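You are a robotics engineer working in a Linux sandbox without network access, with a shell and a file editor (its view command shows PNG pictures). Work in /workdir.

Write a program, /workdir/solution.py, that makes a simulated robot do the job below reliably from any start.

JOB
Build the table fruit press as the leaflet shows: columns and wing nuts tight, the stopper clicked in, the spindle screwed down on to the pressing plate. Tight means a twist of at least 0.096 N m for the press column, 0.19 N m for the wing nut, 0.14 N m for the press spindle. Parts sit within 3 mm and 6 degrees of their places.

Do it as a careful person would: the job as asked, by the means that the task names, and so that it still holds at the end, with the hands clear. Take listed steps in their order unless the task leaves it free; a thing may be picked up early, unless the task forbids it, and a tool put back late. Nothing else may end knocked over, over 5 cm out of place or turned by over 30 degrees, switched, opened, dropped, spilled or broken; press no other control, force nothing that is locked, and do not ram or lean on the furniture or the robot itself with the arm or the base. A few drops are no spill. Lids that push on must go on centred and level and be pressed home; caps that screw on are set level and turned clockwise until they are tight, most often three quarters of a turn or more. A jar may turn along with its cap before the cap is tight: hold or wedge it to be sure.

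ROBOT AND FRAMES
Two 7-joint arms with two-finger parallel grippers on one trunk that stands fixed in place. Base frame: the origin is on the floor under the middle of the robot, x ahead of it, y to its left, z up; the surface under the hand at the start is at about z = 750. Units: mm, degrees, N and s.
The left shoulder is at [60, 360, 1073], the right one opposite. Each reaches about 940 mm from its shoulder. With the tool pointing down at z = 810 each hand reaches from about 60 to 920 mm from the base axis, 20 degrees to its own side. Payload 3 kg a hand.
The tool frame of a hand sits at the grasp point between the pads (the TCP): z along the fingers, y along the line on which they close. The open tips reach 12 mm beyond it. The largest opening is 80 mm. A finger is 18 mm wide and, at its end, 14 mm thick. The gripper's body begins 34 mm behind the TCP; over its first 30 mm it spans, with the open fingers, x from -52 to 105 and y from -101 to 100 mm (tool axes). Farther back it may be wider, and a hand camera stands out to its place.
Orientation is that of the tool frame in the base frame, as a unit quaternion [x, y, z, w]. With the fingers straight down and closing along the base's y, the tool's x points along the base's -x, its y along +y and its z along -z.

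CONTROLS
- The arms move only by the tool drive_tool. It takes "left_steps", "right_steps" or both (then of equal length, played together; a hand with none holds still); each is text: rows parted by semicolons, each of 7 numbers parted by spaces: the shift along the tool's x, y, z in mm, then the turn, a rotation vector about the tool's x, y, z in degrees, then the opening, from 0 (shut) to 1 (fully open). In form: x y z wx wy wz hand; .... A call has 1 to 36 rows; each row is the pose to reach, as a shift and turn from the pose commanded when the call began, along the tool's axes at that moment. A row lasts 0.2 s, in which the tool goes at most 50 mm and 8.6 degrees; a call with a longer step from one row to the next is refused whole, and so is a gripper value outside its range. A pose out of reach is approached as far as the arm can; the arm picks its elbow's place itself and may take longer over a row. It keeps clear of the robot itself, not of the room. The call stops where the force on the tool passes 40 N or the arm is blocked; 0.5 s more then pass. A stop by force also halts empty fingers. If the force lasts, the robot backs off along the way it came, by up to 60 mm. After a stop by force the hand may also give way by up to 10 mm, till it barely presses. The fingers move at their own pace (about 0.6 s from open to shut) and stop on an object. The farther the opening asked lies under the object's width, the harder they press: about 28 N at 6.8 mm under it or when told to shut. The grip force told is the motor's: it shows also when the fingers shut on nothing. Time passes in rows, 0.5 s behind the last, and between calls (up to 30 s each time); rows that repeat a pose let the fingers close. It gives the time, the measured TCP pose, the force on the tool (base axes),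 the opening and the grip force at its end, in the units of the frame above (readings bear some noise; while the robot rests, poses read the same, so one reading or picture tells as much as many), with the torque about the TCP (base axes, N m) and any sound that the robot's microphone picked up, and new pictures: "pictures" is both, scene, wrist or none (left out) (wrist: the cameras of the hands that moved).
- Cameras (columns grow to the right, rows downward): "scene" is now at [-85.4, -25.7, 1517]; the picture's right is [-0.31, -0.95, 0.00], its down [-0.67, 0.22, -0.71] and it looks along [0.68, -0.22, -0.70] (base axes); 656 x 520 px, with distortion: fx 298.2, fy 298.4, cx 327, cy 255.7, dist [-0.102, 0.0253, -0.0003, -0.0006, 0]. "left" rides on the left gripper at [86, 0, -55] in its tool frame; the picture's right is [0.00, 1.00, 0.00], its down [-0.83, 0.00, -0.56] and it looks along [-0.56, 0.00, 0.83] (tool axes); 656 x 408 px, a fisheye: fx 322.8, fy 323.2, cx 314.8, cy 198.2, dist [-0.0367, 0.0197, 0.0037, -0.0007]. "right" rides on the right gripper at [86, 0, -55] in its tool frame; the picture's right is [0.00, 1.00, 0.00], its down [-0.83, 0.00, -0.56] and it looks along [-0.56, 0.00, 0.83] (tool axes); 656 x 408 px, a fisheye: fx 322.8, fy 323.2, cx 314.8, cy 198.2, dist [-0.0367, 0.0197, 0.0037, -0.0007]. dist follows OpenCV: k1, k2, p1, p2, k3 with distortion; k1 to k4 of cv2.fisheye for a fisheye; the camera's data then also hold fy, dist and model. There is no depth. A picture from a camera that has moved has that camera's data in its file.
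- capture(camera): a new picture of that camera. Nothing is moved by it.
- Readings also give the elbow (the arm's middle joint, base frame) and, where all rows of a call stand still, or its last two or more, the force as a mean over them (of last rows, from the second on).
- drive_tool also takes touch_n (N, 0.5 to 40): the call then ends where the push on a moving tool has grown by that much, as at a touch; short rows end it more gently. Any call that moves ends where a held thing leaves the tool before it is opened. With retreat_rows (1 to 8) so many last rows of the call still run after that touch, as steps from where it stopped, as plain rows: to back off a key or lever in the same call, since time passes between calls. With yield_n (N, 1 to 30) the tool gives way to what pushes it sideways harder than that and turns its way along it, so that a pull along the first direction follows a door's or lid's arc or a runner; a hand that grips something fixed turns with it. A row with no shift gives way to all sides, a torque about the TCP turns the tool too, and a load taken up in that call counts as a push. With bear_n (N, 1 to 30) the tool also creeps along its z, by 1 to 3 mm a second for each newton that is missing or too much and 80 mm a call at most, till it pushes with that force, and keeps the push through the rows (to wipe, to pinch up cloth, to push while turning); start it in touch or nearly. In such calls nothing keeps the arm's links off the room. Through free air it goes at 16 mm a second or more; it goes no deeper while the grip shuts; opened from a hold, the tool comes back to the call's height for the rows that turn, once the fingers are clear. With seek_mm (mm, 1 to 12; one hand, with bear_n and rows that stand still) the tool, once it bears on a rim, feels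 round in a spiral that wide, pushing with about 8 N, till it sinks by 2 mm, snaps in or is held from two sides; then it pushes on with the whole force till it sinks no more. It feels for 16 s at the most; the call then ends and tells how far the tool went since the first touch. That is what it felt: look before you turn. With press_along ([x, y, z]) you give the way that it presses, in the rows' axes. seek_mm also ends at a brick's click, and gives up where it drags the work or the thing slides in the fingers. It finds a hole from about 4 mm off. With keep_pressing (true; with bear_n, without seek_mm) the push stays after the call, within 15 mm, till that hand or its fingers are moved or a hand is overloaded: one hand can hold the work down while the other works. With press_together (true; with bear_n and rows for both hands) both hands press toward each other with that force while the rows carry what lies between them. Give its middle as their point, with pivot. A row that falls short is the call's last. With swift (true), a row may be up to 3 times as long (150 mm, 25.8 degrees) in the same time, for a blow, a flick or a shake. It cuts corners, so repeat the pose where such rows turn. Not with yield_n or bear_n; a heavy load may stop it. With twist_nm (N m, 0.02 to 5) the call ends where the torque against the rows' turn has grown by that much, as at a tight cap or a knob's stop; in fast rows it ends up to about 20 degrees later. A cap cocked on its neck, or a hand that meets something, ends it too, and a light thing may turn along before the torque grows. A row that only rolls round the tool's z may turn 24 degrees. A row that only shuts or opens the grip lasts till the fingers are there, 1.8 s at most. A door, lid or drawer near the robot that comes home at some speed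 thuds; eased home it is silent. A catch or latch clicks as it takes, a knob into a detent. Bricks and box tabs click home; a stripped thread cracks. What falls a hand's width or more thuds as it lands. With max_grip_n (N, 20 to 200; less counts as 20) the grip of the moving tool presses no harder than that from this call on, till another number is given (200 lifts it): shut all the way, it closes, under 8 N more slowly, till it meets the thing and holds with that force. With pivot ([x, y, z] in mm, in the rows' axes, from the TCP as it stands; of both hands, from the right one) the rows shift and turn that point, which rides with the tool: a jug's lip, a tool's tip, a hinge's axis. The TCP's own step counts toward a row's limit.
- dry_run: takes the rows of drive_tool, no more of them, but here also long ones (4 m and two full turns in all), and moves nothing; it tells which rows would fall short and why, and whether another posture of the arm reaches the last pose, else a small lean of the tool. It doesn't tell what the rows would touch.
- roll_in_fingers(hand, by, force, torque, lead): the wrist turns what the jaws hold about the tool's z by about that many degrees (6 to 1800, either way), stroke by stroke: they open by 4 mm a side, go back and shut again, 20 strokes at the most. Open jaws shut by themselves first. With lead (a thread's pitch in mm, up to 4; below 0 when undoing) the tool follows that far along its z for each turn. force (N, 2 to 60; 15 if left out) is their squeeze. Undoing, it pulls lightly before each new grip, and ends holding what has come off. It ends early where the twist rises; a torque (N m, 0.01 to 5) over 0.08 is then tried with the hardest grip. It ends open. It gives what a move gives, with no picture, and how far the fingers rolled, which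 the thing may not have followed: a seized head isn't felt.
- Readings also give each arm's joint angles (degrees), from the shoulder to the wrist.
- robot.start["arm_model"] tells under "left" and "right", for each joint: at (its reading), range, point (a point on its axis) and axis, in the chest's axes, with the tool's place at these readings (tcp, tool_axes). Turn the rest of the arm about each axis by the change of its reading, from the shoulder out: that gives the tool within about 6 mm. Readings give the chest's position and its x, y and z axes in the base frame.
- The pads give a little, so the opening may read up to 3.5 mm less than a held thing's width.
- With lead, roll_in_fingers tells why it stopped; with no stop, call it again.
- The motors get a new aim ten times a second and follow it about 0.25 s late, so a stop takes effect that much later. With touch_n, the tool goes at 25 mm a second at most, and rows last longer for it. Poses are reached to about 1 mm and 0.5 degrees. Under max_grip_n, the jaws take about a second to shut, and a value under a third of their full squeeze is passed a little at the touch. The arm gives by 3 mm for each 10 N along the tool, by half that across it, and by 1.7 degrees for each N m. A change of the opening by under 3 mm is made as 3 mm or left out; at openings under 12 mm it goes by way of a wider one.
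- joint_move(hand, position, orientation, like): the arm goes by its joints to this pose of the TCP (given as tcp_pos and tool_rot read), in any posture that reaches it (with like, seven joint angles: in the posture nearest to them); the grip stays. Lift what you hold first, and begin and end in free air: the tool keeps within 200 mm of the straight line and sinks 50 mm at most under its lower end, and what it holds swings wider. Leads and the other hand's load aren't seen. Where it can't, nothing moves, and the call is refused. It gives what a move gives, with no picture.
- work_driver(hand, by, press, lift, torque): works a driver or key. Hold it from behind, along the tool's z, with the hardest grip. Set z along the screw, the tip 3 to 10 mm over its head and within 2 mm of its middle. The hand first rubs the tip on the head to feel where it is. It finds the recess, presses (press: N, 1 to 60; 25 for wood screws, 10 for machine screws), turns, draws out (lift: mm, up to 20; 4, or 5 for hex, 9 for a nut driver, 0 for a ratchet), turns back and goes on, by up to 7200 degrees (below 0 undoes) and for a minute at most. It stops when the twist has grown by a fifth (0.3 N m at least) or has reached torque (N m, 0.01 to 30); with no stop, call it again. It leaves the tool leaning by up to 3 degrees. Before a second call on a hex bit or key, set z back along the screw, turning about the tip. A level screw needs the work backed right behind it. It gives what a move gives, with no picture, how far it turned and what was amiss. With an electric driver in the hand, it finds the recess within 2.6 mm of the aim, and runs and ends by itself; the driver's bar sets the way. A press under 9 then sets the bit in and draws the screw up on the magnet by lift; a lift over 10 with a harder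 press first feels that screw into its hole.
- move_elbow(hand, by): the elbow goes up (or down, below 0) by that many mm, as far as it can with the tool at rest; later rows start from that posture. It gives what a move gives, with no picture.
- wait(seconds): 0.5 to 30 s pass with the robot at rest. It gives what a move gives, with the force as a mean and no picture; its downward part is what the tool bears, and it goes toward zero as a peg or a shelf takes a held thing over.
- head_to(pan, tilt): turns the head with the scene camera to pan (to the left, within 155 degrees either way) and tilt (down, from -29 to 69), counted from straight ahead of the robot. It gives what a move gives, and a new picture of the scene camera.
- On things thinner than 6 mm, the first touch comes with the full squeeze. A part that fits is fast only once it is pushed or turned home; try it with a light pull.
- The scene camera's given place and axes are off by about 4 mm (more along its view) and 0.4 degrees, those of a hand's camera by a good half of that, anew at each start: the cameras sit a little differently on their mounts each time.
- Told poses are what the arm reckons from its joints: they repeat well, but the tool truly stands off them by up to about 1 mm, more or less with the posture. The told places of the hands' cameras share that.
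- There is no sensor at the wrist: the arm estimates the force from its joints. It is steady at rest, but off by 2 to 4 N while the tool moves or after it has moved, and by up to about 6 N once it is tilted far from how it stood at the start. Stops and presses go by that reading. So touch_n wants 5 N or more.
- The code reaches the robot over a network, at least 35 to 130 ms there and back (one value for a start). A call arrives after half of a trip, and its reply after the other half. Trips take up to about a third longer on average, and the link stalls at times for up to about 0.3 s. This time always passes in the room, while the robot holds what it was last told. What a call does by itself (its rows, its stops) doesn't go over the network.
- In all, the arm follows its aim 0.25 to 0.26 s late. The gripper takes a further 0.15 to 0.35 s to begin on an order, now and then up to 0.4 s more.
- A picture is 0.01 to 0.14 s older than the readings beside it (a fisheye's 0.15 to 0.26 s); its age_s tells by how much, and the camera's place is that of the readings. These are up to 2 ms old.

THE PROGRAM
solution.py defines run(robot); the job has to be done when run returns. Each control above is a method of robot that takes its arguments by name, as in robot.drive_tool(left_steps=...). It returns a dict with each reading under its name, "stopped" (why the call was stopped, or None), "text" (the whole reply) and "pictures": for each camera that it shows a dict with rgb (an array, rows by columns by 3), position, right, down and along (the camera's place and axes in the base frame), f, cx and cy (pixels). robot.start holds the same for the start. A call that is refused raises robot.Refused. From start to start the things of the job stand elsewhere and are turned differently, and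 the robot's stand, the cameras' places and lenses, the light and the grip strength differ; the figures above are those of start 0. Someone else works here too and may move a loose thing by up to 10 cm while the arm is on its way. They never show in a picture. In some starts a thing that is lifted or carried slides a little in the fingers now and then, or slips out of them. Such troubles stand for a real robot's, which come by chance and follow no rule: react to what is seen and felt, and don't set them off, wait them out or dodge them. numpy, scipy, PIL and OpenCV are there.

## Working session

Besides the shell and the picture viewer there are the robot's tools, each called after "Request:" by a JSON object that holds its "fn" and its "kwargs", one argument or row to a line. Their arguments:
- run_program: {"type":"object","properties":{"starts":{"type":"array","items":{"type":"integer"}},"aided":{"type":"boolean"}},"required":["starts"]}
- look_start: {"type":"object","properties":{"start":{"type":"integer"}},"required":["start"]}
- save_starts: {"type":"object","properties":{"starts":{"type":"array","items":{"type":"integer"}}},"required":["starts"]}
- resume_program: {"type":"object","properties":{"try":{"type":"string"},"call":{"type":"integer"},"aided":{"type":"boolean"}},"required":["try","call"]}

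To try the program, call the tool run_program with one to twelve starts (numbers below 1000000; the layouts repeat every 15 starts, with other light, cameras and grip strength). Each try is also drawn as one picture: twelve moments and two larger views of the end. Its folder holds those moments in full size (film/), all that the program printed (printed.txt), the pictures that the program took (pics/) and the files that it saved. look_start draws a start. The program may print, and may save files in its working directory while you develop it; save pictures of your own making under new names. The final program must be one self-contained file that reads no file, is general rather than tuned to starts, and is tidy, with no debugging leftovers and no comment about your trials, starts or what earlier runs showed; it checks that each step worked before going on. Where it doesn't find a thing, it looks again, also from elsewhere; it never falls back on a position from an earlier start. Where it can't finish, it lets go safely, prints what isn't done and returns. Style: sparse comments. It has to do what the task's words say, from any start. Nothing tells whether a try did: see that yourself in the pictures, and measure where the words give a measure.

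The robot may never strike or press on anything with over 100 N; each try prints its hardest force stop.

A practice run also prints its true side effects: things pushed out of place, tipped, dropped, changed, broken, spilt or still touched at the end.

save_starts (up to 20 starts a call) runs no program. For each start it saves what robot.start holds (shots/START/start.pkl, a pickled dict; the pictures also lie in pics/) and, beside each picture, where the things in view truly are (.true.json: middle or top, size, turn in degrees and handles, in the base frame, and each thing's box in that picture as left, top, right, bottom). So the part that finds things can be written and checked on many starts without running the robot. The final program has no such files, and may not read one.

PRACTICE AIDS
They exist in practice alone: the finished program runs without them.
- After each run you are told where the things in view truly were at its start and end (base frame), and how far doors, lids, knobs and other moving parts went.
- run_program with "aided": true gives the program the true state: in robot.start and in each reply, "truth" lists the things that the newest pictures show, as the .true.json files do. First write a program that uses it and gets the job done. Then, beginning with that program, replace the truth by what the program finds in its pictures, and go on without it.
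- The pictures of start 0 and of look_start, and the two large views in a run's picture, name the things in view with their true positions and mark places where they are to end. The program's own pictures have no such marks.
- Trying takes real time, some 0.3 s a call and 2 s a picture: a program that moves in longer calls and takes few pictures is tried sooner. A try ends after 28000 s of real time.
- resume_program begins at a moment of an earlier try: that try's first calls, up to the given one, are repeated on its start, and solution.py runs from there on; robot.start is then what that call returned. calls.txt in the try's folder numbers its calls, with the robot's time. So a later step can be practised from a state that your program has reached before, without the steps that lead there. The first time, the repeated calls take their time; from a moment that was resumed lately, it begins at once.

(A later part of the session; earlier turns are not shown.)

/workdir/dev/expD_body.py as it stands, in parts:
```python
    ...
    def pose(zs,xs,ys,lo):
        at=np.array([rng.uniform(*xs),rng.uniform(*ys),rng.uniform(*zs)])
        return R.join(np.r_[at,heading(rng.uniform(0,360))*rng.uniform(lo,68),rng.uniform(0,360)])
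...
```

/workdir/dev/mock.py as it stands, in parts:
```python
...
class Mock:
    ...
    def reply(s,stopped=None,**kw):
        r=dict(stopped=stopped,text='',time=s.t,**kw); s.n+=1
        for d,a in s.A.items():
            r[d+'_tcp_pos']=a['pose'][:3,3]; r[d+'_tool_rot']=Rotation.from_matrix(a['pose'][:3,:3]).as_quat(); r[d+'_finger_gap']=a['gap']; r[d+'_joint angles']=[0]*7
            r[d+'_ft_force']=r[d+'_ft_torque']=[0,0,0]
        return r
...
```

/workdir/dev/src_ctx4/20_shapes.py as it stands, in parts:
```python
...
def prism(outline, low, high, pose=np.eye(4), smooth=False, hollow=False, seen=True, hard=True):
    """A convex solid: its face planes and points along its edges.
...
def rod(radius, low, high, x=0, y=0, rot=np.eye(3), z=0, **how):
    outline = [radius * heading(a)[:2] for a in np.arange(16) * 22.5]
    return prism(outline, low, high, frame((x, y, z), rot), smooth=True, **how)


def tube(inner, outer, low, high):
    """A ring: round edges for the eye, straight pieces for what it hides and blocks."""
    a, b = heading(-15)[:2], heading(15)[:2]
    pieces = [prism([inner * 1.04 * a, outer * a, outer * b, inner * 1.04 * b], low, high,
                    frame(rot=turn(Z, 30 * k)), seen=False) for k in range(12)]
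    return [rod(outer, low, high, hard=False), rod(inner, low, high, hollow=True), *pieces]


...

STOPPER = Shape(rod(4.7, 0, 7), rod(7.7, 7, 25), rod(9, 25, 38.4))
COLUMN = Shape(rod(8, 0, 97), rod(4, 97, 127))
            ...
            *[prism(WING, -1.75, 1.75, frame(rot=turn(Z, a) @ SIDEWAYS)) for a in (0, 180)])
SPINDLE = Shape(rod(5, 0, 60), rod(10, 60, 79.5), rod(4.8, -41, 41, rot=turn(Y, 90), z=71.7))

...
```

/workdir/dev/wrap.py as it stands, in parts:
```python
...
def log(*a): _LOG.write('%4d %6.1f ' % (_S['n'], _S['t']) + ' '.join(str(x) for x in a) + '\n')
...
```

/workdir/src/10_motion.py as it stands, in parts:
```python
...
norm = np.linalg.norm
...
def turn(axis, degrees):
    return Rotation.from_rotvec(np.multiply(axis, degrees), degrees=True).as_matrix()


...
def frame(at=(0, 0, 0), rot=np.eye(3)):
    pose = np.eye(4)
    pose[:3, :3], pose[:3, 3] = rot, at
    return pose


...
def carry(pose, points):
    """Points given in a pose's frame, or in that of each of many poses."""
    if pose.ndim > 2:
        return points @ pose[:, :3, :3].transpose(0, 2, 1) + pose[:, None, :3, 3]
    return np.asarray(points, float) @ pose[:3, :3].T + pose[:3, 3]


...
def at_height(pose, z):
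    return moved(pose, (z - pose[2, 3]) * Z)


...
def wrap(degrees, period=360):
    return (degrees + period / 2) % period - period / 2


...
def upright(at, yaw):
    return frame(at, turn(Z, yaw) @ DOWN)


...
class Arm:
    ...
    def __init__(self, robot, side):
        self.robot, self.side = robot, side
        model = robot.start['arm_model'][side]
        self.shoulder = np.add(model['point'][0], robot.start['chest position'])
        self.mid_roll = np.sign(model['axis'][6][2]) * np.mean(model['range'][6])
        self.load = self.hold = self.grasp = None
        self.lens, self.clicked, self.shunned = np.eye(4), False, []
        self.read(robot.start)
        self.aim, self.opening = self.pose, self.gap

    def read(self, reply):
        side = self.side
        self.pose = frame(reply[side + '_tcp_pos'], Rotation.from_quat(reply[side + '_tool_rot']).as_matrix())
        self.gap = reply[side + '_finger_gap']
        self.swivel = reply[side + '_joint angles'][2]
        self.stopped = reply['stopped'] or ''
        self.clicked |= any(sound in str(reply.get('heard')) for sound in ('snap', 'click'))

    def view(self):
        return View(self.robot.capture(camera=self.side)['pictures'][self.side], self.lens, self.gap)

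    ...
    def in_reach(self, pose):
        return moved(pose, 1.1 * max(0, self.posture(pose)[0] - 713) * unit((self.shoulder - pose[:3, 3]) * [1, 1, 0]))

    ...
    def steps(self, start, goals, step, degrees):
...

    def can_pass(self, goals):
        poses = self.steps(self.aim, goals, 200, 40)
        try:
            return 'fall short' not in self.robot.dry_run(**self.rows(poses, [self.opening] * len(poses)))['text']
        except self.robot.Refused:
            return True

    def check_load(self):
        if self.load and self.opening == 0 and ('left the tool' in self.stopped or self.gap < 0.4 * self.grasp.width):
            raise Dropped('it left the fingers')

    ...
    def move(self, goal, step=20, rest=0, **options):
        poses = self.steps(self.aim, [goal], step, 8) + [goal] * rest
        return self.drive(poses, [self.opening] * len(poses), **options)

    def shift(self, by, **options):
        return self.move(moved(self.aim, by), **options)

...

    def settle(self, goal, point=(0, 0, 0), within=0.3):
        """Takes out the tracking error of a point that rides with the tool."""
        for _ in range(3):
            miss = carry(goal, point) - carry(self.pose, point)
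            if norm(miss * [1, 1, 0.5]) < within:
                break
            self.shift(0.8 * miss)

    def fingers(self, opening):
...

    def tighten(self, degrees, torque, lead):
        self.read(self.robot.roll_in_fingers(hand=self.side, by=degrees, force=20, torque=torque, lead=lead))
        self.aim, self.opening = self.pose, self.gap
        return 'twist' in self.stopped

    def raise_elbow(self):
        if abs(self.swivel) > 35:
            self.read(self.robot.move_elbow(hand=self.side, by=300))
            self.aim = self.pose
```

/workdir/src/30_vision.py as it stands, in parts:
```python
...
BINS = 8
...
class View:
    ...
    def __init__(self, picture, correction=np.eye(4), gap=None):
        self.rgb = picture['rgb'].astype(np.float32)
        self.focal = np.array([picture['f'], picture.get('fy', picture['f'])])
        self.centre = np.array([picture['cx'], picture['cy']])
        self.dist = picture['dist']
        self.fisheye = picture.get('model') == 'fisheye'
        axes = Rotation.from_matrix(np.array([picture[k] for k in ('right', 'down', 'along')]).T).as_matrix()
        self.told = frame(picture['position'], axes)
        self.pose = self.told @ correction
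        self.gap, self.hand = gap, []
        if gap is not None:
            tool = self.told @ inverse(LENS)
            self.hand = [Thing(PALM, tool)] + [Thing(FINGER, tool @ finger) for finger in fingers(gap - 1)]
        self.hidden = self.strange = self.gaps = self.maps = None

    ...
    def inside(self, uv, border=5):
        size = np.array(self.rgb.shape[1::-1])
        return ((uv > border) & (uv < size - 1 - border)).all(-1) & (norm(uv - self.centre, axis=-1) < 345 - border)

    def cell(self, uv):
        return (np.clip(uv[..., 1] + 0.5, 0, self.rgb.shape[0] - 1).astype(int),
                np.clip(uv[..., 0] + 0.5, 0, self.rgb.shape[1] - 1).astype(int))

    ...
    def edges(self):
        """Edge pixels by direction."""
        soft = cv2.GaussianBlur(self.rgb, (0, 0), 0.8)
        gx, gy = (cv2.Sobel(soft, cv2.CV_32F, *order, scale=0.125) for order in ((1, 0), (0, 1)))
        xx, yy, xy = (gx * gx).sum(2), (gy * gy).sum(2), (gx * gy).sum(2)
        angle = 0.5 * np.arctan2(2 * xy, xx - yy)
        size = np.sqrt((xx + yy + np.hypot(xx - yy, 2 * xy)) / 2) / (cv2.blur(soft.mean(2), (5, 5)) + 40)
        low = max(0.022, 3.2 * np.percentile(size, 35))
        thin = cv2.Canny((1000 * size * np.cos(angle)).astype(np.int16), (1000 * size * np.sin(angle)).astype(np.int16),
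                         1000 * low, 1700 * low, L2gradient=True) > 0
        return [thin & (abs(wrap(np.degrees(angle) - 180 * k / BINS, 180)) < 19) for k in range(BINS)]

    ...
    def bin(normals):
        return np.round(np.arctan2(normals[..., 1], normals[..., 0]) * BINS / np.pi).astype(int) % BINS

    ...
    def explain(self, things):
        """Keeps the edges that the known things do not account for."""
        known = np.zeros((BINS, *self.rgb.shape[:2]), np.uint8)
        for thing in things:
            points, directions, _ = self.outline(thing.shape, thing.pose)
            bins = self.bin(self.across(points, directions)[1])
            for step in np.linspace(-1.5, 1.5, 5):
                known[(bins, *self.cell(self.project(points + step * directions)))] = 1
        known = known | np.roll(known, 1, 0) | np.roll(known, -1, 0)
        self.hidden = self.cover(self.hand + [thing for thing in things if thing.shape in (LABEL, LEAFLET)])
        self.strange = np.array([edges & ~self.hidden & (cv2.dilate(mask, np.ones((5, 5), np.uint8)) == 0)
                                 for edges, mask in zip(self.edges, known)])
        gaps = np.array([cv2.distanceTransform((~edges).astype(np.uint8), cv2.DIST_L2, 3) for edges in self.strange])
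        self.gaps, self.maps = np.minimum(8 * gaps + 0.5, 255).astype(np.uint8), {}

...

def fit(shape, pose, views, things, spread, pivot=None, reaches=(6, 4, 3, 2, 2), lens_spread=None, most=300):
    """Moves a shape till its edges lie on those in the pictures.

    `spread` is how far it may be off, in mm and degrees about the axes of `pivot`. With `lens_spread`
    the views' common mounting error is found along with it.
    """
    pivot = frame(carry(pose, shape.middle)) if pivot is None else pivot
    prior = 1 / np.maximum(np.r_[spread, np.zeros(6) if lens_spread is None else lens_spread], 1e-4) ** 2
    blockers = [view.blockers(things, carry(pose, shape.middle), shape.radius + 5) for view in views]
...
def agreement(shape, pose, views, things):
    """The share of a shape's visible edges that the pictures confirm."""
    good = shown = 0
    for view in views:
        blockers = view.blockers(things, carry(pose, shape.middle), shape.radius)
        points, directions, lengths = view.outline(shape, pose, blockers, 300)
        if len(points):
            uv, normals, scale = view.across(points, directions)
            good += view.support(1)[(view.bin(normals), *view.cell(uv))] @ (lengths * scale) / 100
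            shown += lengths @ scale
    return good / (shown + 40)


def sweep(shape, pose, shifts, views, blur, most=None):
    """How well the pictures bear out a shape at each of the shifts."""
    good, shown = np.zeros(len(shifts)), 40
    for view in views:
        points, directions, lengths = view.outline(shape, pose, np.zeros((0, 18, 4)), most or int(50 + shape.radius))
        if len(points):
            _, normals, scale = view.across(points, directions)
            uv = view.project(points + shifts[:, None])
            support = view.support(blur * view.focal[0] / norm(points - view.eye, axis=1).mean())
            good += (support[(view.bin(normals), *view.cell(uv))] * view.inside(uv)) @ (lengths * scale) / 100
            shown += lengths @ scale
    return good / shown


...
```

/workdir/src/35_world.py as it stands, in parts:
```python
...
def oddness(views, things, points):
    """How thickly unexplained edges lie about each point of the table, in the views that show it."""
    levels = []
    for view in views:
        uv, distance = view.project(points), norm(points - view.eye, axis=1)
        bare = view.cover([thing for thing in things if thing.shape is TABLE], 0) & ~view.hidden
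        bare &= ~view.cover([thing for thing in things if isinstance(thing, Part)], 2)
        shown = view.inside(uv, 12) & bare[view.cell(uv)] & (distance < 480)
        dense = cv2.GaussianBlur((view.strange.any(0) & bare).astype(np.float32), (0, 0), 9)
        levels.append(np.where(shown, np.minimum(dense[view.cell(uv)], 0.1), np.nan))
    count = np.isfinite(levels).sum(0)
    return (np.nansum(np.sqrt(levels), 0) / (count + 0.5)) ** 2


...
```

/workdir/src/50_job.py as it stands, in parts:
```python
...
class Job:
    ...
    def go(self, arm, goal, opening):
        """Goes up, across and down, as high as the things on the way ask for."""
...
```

```bash
cd /workdir; cp -r src src_ctx6; python3 - <<'E'
import re
def sub(f,a,b,n=1):
    s=open(f).read(); assert s.count(a)>=1,(f,a); assert n!=1 or s.count(a)==1,(f,a,s.count(a)); open(f,'w').write(s.replace(a,b))
M,S,V,W,P,J=['src/'+x for x in ('10_motion.py','20_shapes.py','30_vision.py','35_world.py','40_plan.py','50_job.py')]
# ---- motion
sub(M,"""        self.swivel = reply[side + '_joint angles'][2]
""","""        self.swivel, self.twist = reply[side + '_joint angles'][2], reply[side + '_ft_torque'][2]
""")
sub(M,"""    def can_pass(self, goals):
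        poses = self.steps(self.aim, goals, 200, 40)
""","""    def can_pass(self, goals):
        poses = self.steps(self.aim, goals, 150, 25)
        poses = poses if len(poses) <= 36 else self.steps(self.aim, goals, 300, 50)
""")
sub(M,"""    def settle(self, goal, point=(0, 0, 0), within=0.3):
        \"\"\"Takes out the tracking error of a point that rides with the tool.\"\"\"
        for _ in range(3):
            miss = carry(goal, point) - carry(self.pose, point)
            if norm(miss * [1, 1, 0.5]) < within:
                break
            self.shift(0.8 * miss)
""","""    def miss(self, goal, point=(0, 0, 0)):
        \"\"\"The way that a point riding with the tool still has to go.\"\"\"
        return carry(goal, point) - carry(self.pose, point)
""")
s=open(M).read(); s=s[:s.index("    def tighten(")]+'''    def raise_elbow(self):
        if abs(self.swivel) > 45 and self.pose[2, 2] < -0.98:
            self.read(self.robot.move_elbow(hand=self.side, by=300))
            self.aim = self.pose

    def unwind(self):
        """Goes home by the joints, into the posture of the start: the way out of a wound-up wrist."""
        self.move(self.in_reach(at_height(self.aim, max(self.aim[2, 3], 1080))), step=40)
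        self.read(self.robot.joint_move(hand=self.side, position=self.home[:3, 3].tolist(), orientation=[0, 1, 0, 0],
                                        like=self.robot.start[self.side + '_joint angles']))
        self.aim = self.pose
        self.check_load()
'''; open(M,'w').write(s)
sub(M,"""        self.load = self.hold = self.grasp = None
""","""        self.home = upright((380, np.copysign(540, self.shoulder[1]), 1100), 0)
        self.load = self.hold = self.grasp = None
""")
# ---- shapes
sub(S,"""    pieces = [prism([inner * 1.04 * a, outer * a, outer * b, inner * 1.04 * b], low, high,
                    frame(rot=turn(Z, 30 * k)), seen=False) for k in range(12)]""",
"""    corner = min(1.04 * inner, outer - 1.5)
    pieces = [prism([corner * a, outer * a, outer * b, corner * b], low, high, frame(rot=turn(Z, 30 * k)), seen=False)
              for k in range(12)]""")
sub(S,"rod(9, 25, 38.4))","rod(9, 25, 37), rod(7.6, 38.3, 38.4))")
sub(S,"rod(10, 60, 79.5), ","rod(10, 60, 78), rod(8.5, 79.4, 79.5), ")
# ---- vision memory
sub(V,"self.rgb = picture['rgb'].astype(np.float32)","self.rgb = np.ascontiguousarray(picture['rgb'])")
sub(V,"self.hidden = self.strange = self.gaps = self.maps = None","self.hidden = self.strange = self.gaps = self.chance = None")
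sub(V,'''        """Edge pixels by direction."""
        soft = cv2.GaussianBlur(self.rgb, (0, 0), 0.8)''','''        """Edge pixels, with a bit for each direction."""
        soft = cv2.GaussianBlur(self.rgb.astype(np.float32), (0, 0), 0.8)''')
sub(V,"""        return [thin & (abs(wrap(np.degrees(angle) - 180 * k / BINS, 180)) < 19) for k in range(BINS)]""",
"""        bits = np.zeros(thin.shape, np.uint8)
        bits[thin] = sum((abs(wrap(np.degrees(angle[thin]) - 180 * k / BINS, 180)) < 19) << k for k in range(BINS))
        return bits""")
s=open(V).read(); a=s.index("        self.strange = np.array([edges"); b=s.index("def fit(")
s=s[:a]+'''        strange = [(self.edges & 1 << k > 0) & ~self.hidden & (cv2.dilate(mask, np.ones((5, 5), np.uint8)) == 0)
                   for k, mask in enumerate(known)]
        self.gaps = np.array([cv2.convertScaleAbs(cv2.distanceTransform((~edges).view(np.uint8), cv2.DIST_L2, 3), alpha=8)
                              for edges in strange])
        self.strange, self.chance = np.any(strange, 0), {}

    def support(self, uv, normals, blur):
        """How much nearer pixels are to an unexplained edge of their direction than chance has it."""
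        blur = 1.4 ** max(0, round(np.log(blur) / np.log(1.4)))
        near = np.round(100 * np.exp(-0.5 * (np.arange(256) / 8 / blur) ** 2)).astype(np.int8)
        if blur not in self.chance:
            mean = np.mean([cv2.LUT(gaps, near) for gaps in self.gaps], 0, np.float32)
            self.chance[blur] = cv2.GaussianBlur(mean, (0, 0), 3 + blur).astype(np.int8)
        cells = self.cell(uv)
        return (near[self.gaps[(self.bin(normals), *cells)]] - self.chance[blur][cells]) / 100


'''+s[b:]; open(V,'w').write(s)
sub(V,"good += view.support(1)[(view.bin(normals), *view.cell(uv))] @ (lengths * scale) / 100","good += view.support(uv, normals, 1) @ (lengths * scale)")
sub(V,"""            support = view.support(blur * view.focal[0] / norm(points - view.eye, axis=1).mean())
            good += (support[(view.bin(normals), *view.cell(uv))] * view.inside(uv)) @ (lengths * scale) / 100
""","""            support = view.support(uv, normals, blur * view.focal[0] / norm(points - view.eye, axis=1).mean())
            good += (support * view.inside(uv)) @ (lengths * scale)
""")
sub(W,"(view.strange.any(0) & bare)","(view.strange & bare)")
E
grep -n "Relief\b" src/*.py | wc -l; cat dev/t19.py dev/t21.py dev/surv.py; ls dev/*.pkl
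```

```text
15
from mock import *
for a in sys.argv[1:]:
    k,name=a.split(':'); m,j=setup(int(k)); print('==',k)
    for p in j.parts:
        if p.kind.name==name:
            p.kind.thread and setattr(Job,'screw',lambda s,arm,part,t=0:(s.let_go(arm),setattr(part,'done',True)))
            try: j.mount(p)
            except Trouble as e: print(e)
        elif list(KINDS).index(p.kind.name)<list(KINDS).index(name):
            t=min(m.T[5:],key=lambda t:norm(t.middle-p.middle)); g=places(p.kind,j.base,p.kind.seats,j.things(p))[0]
            p.pose=t.pose=moved(j.base.pose@g.local,-Z*(p.kind.thread.travel if p.kind.thread else 0)); p.seat=g
import sys; sys.path.insert(0,'/workdir'); sys.path.insert(0,'/workdir/dev')
import os; os.chdir('/tmp')
import solution; sys.modules['sol']=solution
import mock
m=mock.Mock(int(sys.argv[1]),verbose=False); mock.patch(m); solution.run(m)
from dl import *
import pickle
def truth(k):
    return json.load(open('/workdir/shots/%d/pics/000_scene.true.json'%k))['things']
def load(k):
    fs=sorted(glob.glob('/workdir/runs/010_start%d/pics/*.png'%k))
    L=[V(f,np.eye(4)) for f in fs if 'left' in f and '000_' not in f]
    R=[V(f,np.eye(4)) for f in fs if 'right' in f and '000_' not in f]
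    return View(camlib.load(fs[2])),L,R
def calib(k):
    sc,L,R=load(k)
    at,_=red_disc(sc,795); pose=frame((*at[:2],762))
    vs=R[:4]; find_fingers(vs)
    for v in vs: v.explain([])
    pose=slide(BASE,[spun(pose,Z,a) for a in (-8,-4,0,4,8)],grid(*[np.arange(-32,33,4)]*2),vs,4)
    pose=fit(BASE,pose,vs,[],(10,10,8,.01,.01,5),pose,(8,6,4),None,500)
    pose=fit(BASE,pose,vs,[],(10,10,8,.01,.01,5),pose,(4,3,3,2,2),(4,4,4,.5,.5,.5),500)
    lr=inverse(R[0].told)@R[0].pose
    for v in R: v.pose=v.told@lr
    base=Thing(BASE,pose)
    bp=fit(BOARD,pose,R,[base],(1.5,1.5,.01,.01,.01,1),pose,most=800)
    find_fingers(L)
    fit(BOARD,bp,L,[base]+[Thing(SLAT,bp@s) for s in SLOTS],(.5,.5,.5,.01,.01,.1),bp,(6,4,3,2,2),(4,4,4,.5,.5,.5),800)
    return pose,bp,lr,inverse(L[0].told)@L[0].pose
def ready(k):
    pose,bp,lr,ll=pickle.load(open('/workdir/dev/cal.pkl','rb'))[k]
    sc,L,R=load(k)
    for v in R: v.pose=v.told@lr
    for v in L: v.pose=v.told@ll
    return sc,L,R,pose,bp
if __name__=='__main__':
  out={}
  for k in (1,2,3,5,6,7,9,11,12,13):
    out[k]=calib(k); print(k,out[k][3][:3,3],rotvec(out[k][3][:3,:3]))
  pickle.dump(out,open('/workdir/dev/cal.pkl','wb'))
dev/cal.pkl
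dev/world1.pkl
dev/world11.pkl
dev/world12.pkl
dev/world13.pkl
dev/world2.pkl
dev/world3.pkl
dev/world5.pkl
dev/world6.pkl
dev/world7.pkl
dev/world9.pkl
```

```bash
cd /workdir; ls; wc -l src/*.py
```

```text
build.sh
dev
m_left.png
m_right.png
m_scene.png
mk.sh
pics
runs
shots
solution.py
src
src_ctx6
start0
v.png
v2.png
v3.png
  253 src/10_motion.py
  127 src/20_shapes.py
  300 src/30_vision.py
  209 src/35_world.py
  249 src/40_plan.py
  572 src/50_job.py
 1710 total
```

```bash
cd /workdir; cat src/10_motion.py src/20_shapes.py
```

```text
"""Builds the table fruit press in the order of its leaflet."""
import collections
import functools
import itertools

import cv2
import numpy as np
from scipy.ndimage import gaussian_filter1d
from scipy.spatial.transform import Rotation

X, Y, Z = np.eye(3)
DOWN = np.diag([-1.0, 1.0, -1.0])
norm = np.linalg.norm


class Trouble(Exception):
    """A step went wrong and may be tried again after a new look."""


class Dropped(Trouble):
    """The part left the fingers."""


# ---------------------------------------------------------------- geometry

def turn(axis, degrees):
    return Rotation.from_rotvec(np.multiply(axis, degrees), degrees=True).as_matrix()


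def rotvec(matrix):
    return Rotation.from_matrix(matrix).as_rotvec(degrees=True)


def dot(a, b):
    return (a * b).sum(-1)


def unit(vectors):
    return vectors / np.maximum(norm(vectors, axis=-1, keepdims=True), 1e-9)


def frame(at=(0, 0, 0), rot=np.eye(3)):
    pose = np.eye(4)
    pose[:3, :3], pose[:3, 3] = rot, at
    return pose


def inverse(pose):
    return frame(-pose[:3, :3].T @ pose[:3, 3], pose[:3, :3].T)


def carry(pose, points):
    """Points given in a pose's frame, or in that of each of many poses."""
    if pose.ndim > 2:
        return points @ pose[:, :3, :3].transpose(0, 2, 1) + pose[:, None, :3, 3]
    return np.asarray(points, float) @ pose[:3, :3].T + pose[:3, 3]


def nudge(change):
    return frame(change[:3], turn(change[3:], 1))


def spun(pose, axis, degrees, about=(0, 0, 0)):
    """A pose turned about a line that is given in its own frame."""
    return pose @ frame(about, turn(axis, degrees)) @ frame(np.negative(about))


def moved(pose, shift):
    return frame(pose[:3, 3] + shift, pose[:3, :3])


def at_height(pose, z):
    return moved(pose, (z - pose[2, 3]) * Z)


def heading(degrees):
    return turn(Z, degrees)[:, 0]


def bearing(vector):
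    return np.degrees(np.arctan2(vector[1], vector[0]))


def wrap(degrees, period=360):
    return (degrees + period / 2) % period - period / 2


def between(a, b):
    """The shortest rotation from direction a to direction b, as a rotation vector."""
    axis = np.cross(a, b)
    return axis * np.degrees(np.arctan2(norm(axis), np.dot(a, b))) / max(norm(axis), 1e-12)


def tilt(pose):
    return norm(between(pose[:3, 2], Z))


def downward(pose):
    return -pose[2, :3]


def upright(at, yaw):
    return frame(at, turn(Z, yaw) @ DOWN)


# ---------------------------------------------------------------- arms

class Arm:
    """One arm. Rows count from the commanded pose, so that pose is tracked as `aim`.

    `load` is the part in the fingers, `hold` its pose in the tool's frame, `lens` the camera's mounting error.
    `shunned` are tool poses that went wrong.
    """

    def __init__(self, robot, side):
        self.robot, self.side = robot, side
        model = robot.start['arm_model'][side]
        self.shoulder = np.add(model['point'][0], robot.start['chest position'])
        self.mid_roll = np.sign(model['axis'][6][2]) * np.mean(model['range'][6])
        self.home = upright((380, np.copysign(540, self.shoulder[1]), 1100), 0)
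        self.load = self.hold = self.grasp = None
        self.lens, self.clicked, self.shunned = np.eye(4), False, []
        self.read(robot.start)
        self.aim, self.opening = self.pose, self.gap

    def read(self, reply):
        side = self.side
        self.pose = frame(reply[side + '_tcp_pos'], Rotation.from_quat(reply[side + '_tool_rot']).as_matrix())
        self.gap = reply[side + '_finger_gap']
        self.swivel, self.twist = reply[side + '_joint angles'][2], reply[side + '_ft_torque'][2]
        self.stopped = reply['stopped'] or ''
        self.clicked |= any(sound in str(reply.get('heard')) for sound in ('snap', 'click'))

    def view(self):
        return View(self.robot.capture(camera=self.side)['pictures'][self.side], self.lens, self.gap)

    def posture(self, poses):
        """With the elbow up: the wrist's distance, its outward bend, its roll from the middle, and points in the arm."""
        x, y, z, at = np.moveaxis(poses[..., :3, :], -1, 0)
        hub = at - 207 * z - self.shoulder
        wrist = hub - 88 * unit(hub - dot(hub, z)[..., None] * z)
        far, out = norm(wrist, axis=-1), unit(wrist * [1, 1, 0])

        def sloping(angle):
            return out * np.cos(angle)[..., None] + Z * np.sin(angle)[..., None]

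        slope = np.arcsin(wrist[..., 2] / far) - np.arccos(np.clip((far ** 2 + 393 ** 2 - 327 ** 2) / (786 * far), -1, 1))
        bend = np.degrees(np.arcsin(dot(z, sloping(slope + np.radians(78)))))
        forearm = sloping(np.maximum(slope - np.radians(12), np.arctan2(z[..., 2], dot(z, out)) + np.radians(15)))
        roll = wrap(np.degrees(np.arctan2(-dot(forearm, y), -dot(forearm, x))) - self.mid_roll)
        points = np.stack([hub + 60 * z, hub, wrist, wrist - 110 * sloping(slope), wrist - 220 * sloping(slope)], -2)
        return far, bend, roll, points + self.shoulder

    def in_reach(self, pose):
        return moved(pose, 1.1 * max(0, self.posture(pose)[0] - 713) * unit((self.shoulder - pose[:3, 3]) * [1, 1, 0]))

    def split(self, pose):
        """Place, lean and yaw of a pose, the yaw wound as the wrist has to wind it."""
        lean = between(-Z, pose[:3, 2])
        yaw = bearing(-(turn(lean, 1).T @ pose[:3, 0]))
        wound = bearing(pose[:3, 3] - self.shoulder) + self.mid_roll + self.posture(pose)[2]
        return np.r_[pose[:3, 3], lean, wound + wrap(yaw - wound)]

    def steps(self, start, goals, step, degrees):
        poses, old = [], self.split(start)
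        for goal in goals:
            new = self.split(goal)
            change = new - old
            count = max(1, int(np.ceil(max(norm(change[:3]) / step, norm(change[3:]) / degrees) - 1e-6)))
            states = [old + change * k / count for k in range(1, count + 1)]
            poses += [frame(state[:3], turn(state[3:6], 1) @ turn(Z, state[6]) @ DOWN) for state in states]
            old = new
        return poses

    def rows(self, poses, openings):
        lines, spin = [], np.zeros(3)
        for pose, opening in zip(poses, openings):
            step = inverse(self.aim) @ pose
            short = rotvec(step[:3, :3])
            spin = min(short, short * (1 - 360 / max(norm(short), 1e-9)), key=lambda v: norm(v - spin))
            lines.append(' '.join('%.3f' % v for v in (*step[:3, 3], *spin, np.clip(opening / 80, 0, 1))))
        return {self.side + '_steps': ';'.join(lines)}

    def can_pass(self, goals):
        poses = self.steps(self.aim, goals, 150, 25)
        poses = poses if len(poses) <= 36 else self.steps(self.aim, goals, 300, 50)
        try:
            return 'fall short' not in self.robot.dry_run(**self.rows(poses, [self.opening] * len(poses)))['text']
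        except self.robot.Refused:
            return True

    def check_load(self):
        if self.load and self.opening == 0 and ('left the tool' in self.stopped or self.gap < 0.4 * self.grasp.width):
            raise Dropped('it left the fingers')

    def drive(self, poses, openings, **options):
        """Plays rows; tells whether the last one was reached."""
        if len(poses) > 36:
            return self.drive(poses[:30], openings[:30], **options) and self.drive(poses[30:], openings[30:], **options)
        self.read(self.robot.drive_tool(**self.rows(poses, openings), **options))
        self.opening = openings[-1]
        miss = inverse(poses[-1]) @ self.pose
        reached = not self.stopped and norm(miss[:3, 3]) < 4 and norm(rotvec(miss[:3, :3])) < 4
        if 'on the row' in self.stopped and 'touch_n' in options:
            start, way = self.aim[:3, 3], unit(poses[-1][:3, 3] - self.aim[:3, 3])
            self.aim = moved(self.aim, way * dot(self.pose[:3, 3] - start, way))
        else:
            self.aim = poses[-1] if reached else self.pose
        self.check_load()
        return reached

    def move(self, goal, step=20, rest=0, **options):
        poses = self.steps(self.aim, [goal], step, 8) + [goal] * rest
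        return self.drive(poses, [self.opening] * len(poses), **options)

    def shift(self, by, **options):
        return self.move(moved(self.aim, by), **options)

    def feel(self, by, newtons=6):
        """A guarded straight move; tells whether it touched."""
        return not self.shift(by, step=4.5, touch_n=newtons)

    def miss(self, goal, point=(0, 0, 0)):
        """The way that a point riding with the tool still has to go."""
        return carry(goal, point) - carry(self.pose, point)

    def fingers(self, opening):
        self.drive([self.aim] * 2, [opening] * 2)

    def bear(self, newtons, **options):
        along = [float(v) for v in self.aim[:3, :3].T @ -Z]
        still = self.rows([self.aim] * 4, [self.opening] * 4)
        self.read(self.robot.drive_tool(**still, bear_n=newtons, press_along=along, **options))
        self.aim = self.pose if self.stopped else at_height(self.aim, self.pose[2, 3] - 0.3 * newtons)
        self.check_load()

    def rolled(self, start, degrees, sink, rate):
        """Rows that turn about the tool's own axis, clockwise from above when it points down."""
        count = int(np.ceil(abs(degrees) / rate))
        return [start @ frame(Z * sink * k / count, turn(Z, degrees * k / count)) for k in range(1, count + 1)]

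    def raise_elbow(self):
        if abs(self.swivel) > 45 and self.pose[2, 2] < -0.98:
            self.read(self.robot.move_elbow(hand=self.side, by=300))
            self.aim = self.pose

    def unwind(self):
        """Goes home by the joints, into the posture of the start: the way out of a wound-up wrist."""
        self.move(self.in_reach(at_height(self.aim, max(self.aim[2, 3], 1080))), step=40)
        self.read(self.robot.joint_move(hand=self.side, position=self.home[:3, 3].tolist(), orientation=[0, 1, 0, 0],
                                        like=self.robot.start[self.side + '_joint angles']))
        self.aim = self.pose
        self.check_load()


# ---------------------------------------------------------------- shapes

def prism(outline, low, high, pose=np.eye(4), smooth=False, hollow=False, seen=True, hard=True):
    """A convex solid: its face planes and points along its edges.

    An edge point is a row of place, direction, two face normals, sharpness and length.
    """
    ring = np.c_[np.array(outline, float), np.zeros(len(outline))]
    sides = np.roll(ring, -1, 0) - ring
    normals = np.cross(sides, Z) / norm(sides, axis=1)[:, None]
    facing = -normals if hollow else normals
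    spacing = 3 if seen else 8
    rows = []

    def edge(start, way, one, two, sharp, bulge=False):
        count = max(1, round(norm(way) / spacing))
        for k in range(count):
            point, along = start + way * (k + 0.5) / count, way / norm(way)
            if bulge:
                point[:2] *= norm(start[:2]) / norm(point[:2])
                along = np.cross(Z, point) / norm(point[:2])
            rows.append([*point, *along, *one, *two, sharp, norm(way) / count])

    for k, corner in enumerate(ring):
        edge(corner + low * Z, sides[k], facing[k], -Z, True, smooth)
        edge(corner + high * Z, sides[k], facing[k], Z, True, smooth)
        if not hollow:
            edge(corner + low * Z, (high - low) * Z, facing[k - 1], facing[k], not smooth)
    edges = np.array(rows)
    edges[:, :12] = (edges[:, :12].reshape(-1, 3) @ pose[:3, :3].T).reshape(-1, 12)
    edges[:, :3] += pose[:3, 3]
    planes = np.r_[np.c_[normals, -(normals * ring).sum(1)], [[0, 0, -1, low], [0, 0, 1, -high]]]
    planes = planes[np.arange(18) % len(planes)] @ inverse(pose)
    return dict(edges=edges, planes=planes, seen=seen, hard=hard and not hollow)


def block(x0, x1, y0, y1, z0, z1, pose=np.eye(4), **how):
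    return prism([(x0, y0), (x1, y0), (x1, y1), (x0, y1)], z0, z1, pose, **how)


def rod(radius, low, high, x=0, y=0, rot=np.eye(3), z=0, **how):
    outline = [radius * heading(a)[:2] for a in np.arange(16) * 22.5]
    return prism(outline, low, high, frame((x, y, z), rot), smooth=True, **how)


def tube(inner, outer, low, high):
    """A ring: round edges for the eye, straight pieces for what it hides and blocks."""
    a, b = heading(-15)[:2], heading(15)[:2]
    corner = min(1.04 * inner, outer - 1.5)
    pieces = [prism([corner * a, outer * a, outer * b, corner * b], low, high, frame(rot=turn(Z, 30 * k)), seen=False)
              for k in range(12)]
    return [rod(outer, low, high, hard=False), rod(inner, low, high, hollow=True), *pieces]


class Shape:
    def __init__(self, *solids):
        hard = [solid for solid in solids if solid['hard']]
        self.edges = np.concatenate([solid['edges'] for solid in solids if solid['seen']] or [np.zeros((0, 14))])
        self.planes = np.array([solid['planes'] for solid in hard])
        self.pieces = [solid['edges'][:, :3] for solid in hard]
        self.points = np.concatenate(self.pieces)
        self.middle = (self.points.min(0) + self.points.max(0)) / 2
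        self.radius = norm(self.points - self.middle, axis=1).max()


class Thing:
    def __init__(self, shape, pose):
        self.shape, self.pose = shape, pose

    @property
    def middle(self):
        return carry(self.pose, self.shape.middle)


# Sizes are those of the kit. Parts have their origin at the foot, with z up as they are mounted.
SIDEWAYS = turn(X, 90)
POCKETS = [frame(50 * heading(36 * k), turn(Z, 36 * k)) for k in range(10)]
SLOTS = [frame((x, 188 + 46 * k, 4)) for k in range(5) for x in (-78, -22)]
WING = [(7, 1.5), (19.4, 13), (18.7, 20.4), (12, 20.2), (7, 9)]

BASE = Shape(
    *tube(82, 85, 18, 40), *tube(42, 59.6, 24, 40), rod(82, 18, 24, seen=False),
    *[block(-4.6, 4.6, -11.6, 11.6, 24, 40, pocket, hollow=True) for pocket in POCKETS],
    *[block(-69.7, 69.7, y - 13.5, y + 13.5, 0, 17.6) for y in (-105, 105)],
    *[block(-15.4, 15.4, y - 18.5, y + 18.5, 17.6, 35.4) for y in (-102.6, 102.6)],
    *[rod(3.8, 35.4, 49.5, 0, y) for y in (-105, 105)],
    rod(10, 23, 24.5, -71), rod(5.3, 24, 24.5, -71, hollow=True))
BOARD = Shape(
    block(-140, 190, -410, 410, -12, 0),
    block(-102, -78, -202, -178, 0, 12.3), rod(5, 0, 12.3, -90, -190, hollow=True),
    block(-33.3, 3.3, -323.3, -286.7, 0, 26), rod(6.2, 0, 26, -15, -305, hollow=True),
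    *[rod(3.5, 0, 8, x, y) for x, y in ((-90, -270), (-90, -340), (-15, -190), (50, -190))],
    *[block(135, 165, y - 5, y + 5, 0, 10) for y in (-50, 50)],
    *[block(x - 6, x + 6, y - 14.7, y + 14.7, 0, 8.7) for x in (-77, 77) for y in (-105, 105)],
    *[block(-49.5, 49.5, y - 6, y + 6, 0, 8.7) for y in (-127, 127)],
    block(-89.6, -10.4, 170, 390, 0, 17.5),
    *[block(-4.8, 4.8, -12, 12, 0, 13.5, slot, hollow=True) for slot in SLOTS])
LABEL = Shape(block(-133, -111, -55, 55, 0, 0.3))
TABLE = Shape(block(0, 825, -618, 618, -5, 0))
LEAFLET = Shape(block(0, 4, -210, 210, 3, 301, frame(rot=turn(Y, 29))))

STOPPER = Shape(rod(4.7, 0, 7), rod(7.7, 7, 25), rod(9, 25, 37), rod(7.6, 38.3, 38.4))
COLUMN = Shape(rod(8, 0, 97), rod(4, 97, 127))
SLAT = Shape(block(-4.3, 4.3, -11.5, 11.5, 0, 84.5))
HOOP = Shape(rod(58.2, 0, 18.8, hard=False), rod(46.4, 16, 18.8, hollow=True), *tube(46.4, 60, 0, 18.8)[2:],
             block(58.2, 77, -6.6, 6.6, 0, 19), block(-77, -58.2, -6.6, 6.6, 0, 19))
PLATE = Shape(rod(40.5, 0, 12), rod(14, 12, 98.5))
BAR = Shape(block(-15, 15, -120, 120, 0, 18), rod(13, 18, 22), rod(6.5, 0, 22, hollow=True),
            *[rod(4.5, 0, 18, 0, y, hollow=True) for y in (-105, 105)])
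NUT = Shape(rod(8.3, 0, 10.1), rod(4, 0, 10.1, hollow=True),
            *[prism(WING, -1.75, 1.75, frame(rot=turn(Z, a) @ SIDEWAYS)) for a in (0, 180)])
SPINDLE = Shape(rod(5, 0, 60), rod(10, 60, 78), rod(8.5, 79.4, 79.5), rod(4.8, -41, 41, rot=turn(Y, 90), z=71.7))

FINGER = Shape(block(-9, 9, 0, 14, -7, 12, seen=False),
               prism([(0, -7), (14, -7), (26, -25), (26, -34), (8, -34)][::-1], -10, 10,
                     frame(rot=np.array([Y, Z, X]).T), seen=False))
PAD = Shape(block(-8.7, 8.7, 0, 9.3, -6.3, 8.8), block(8.6, 8.7, 9.3, 14.2, -6, 9))
PAD.edges = PAD.edges[(PAD.edges[:, 1] > 2) & ((PAD.edges[:, 1] < 9) | (PAD.edges[:, 0] > 8.65) & (PAD.edges[:, 5] > 0.9))]
PALM = Shape(block(-22, 22, -102, 102, -100, -33, seen=False), block(-54, -22, -20, 20, -86, -43, seen=False))
CAMERA = Shape(block(70, 110, -17, 17, -84, -45, seen=False), block(22, 70, -15, 15, -100, -72, seen=False))
LENS = frame((86, 0, -55), np.array([[0, -0.8265, -0.563], [1, 0, 0], [0, -0.563, 0.8265]]))


def fingers(gap):
    return [frame(gap / 2 * y, np.array([X, y, Z])) for y in (Y, -Y)]
```

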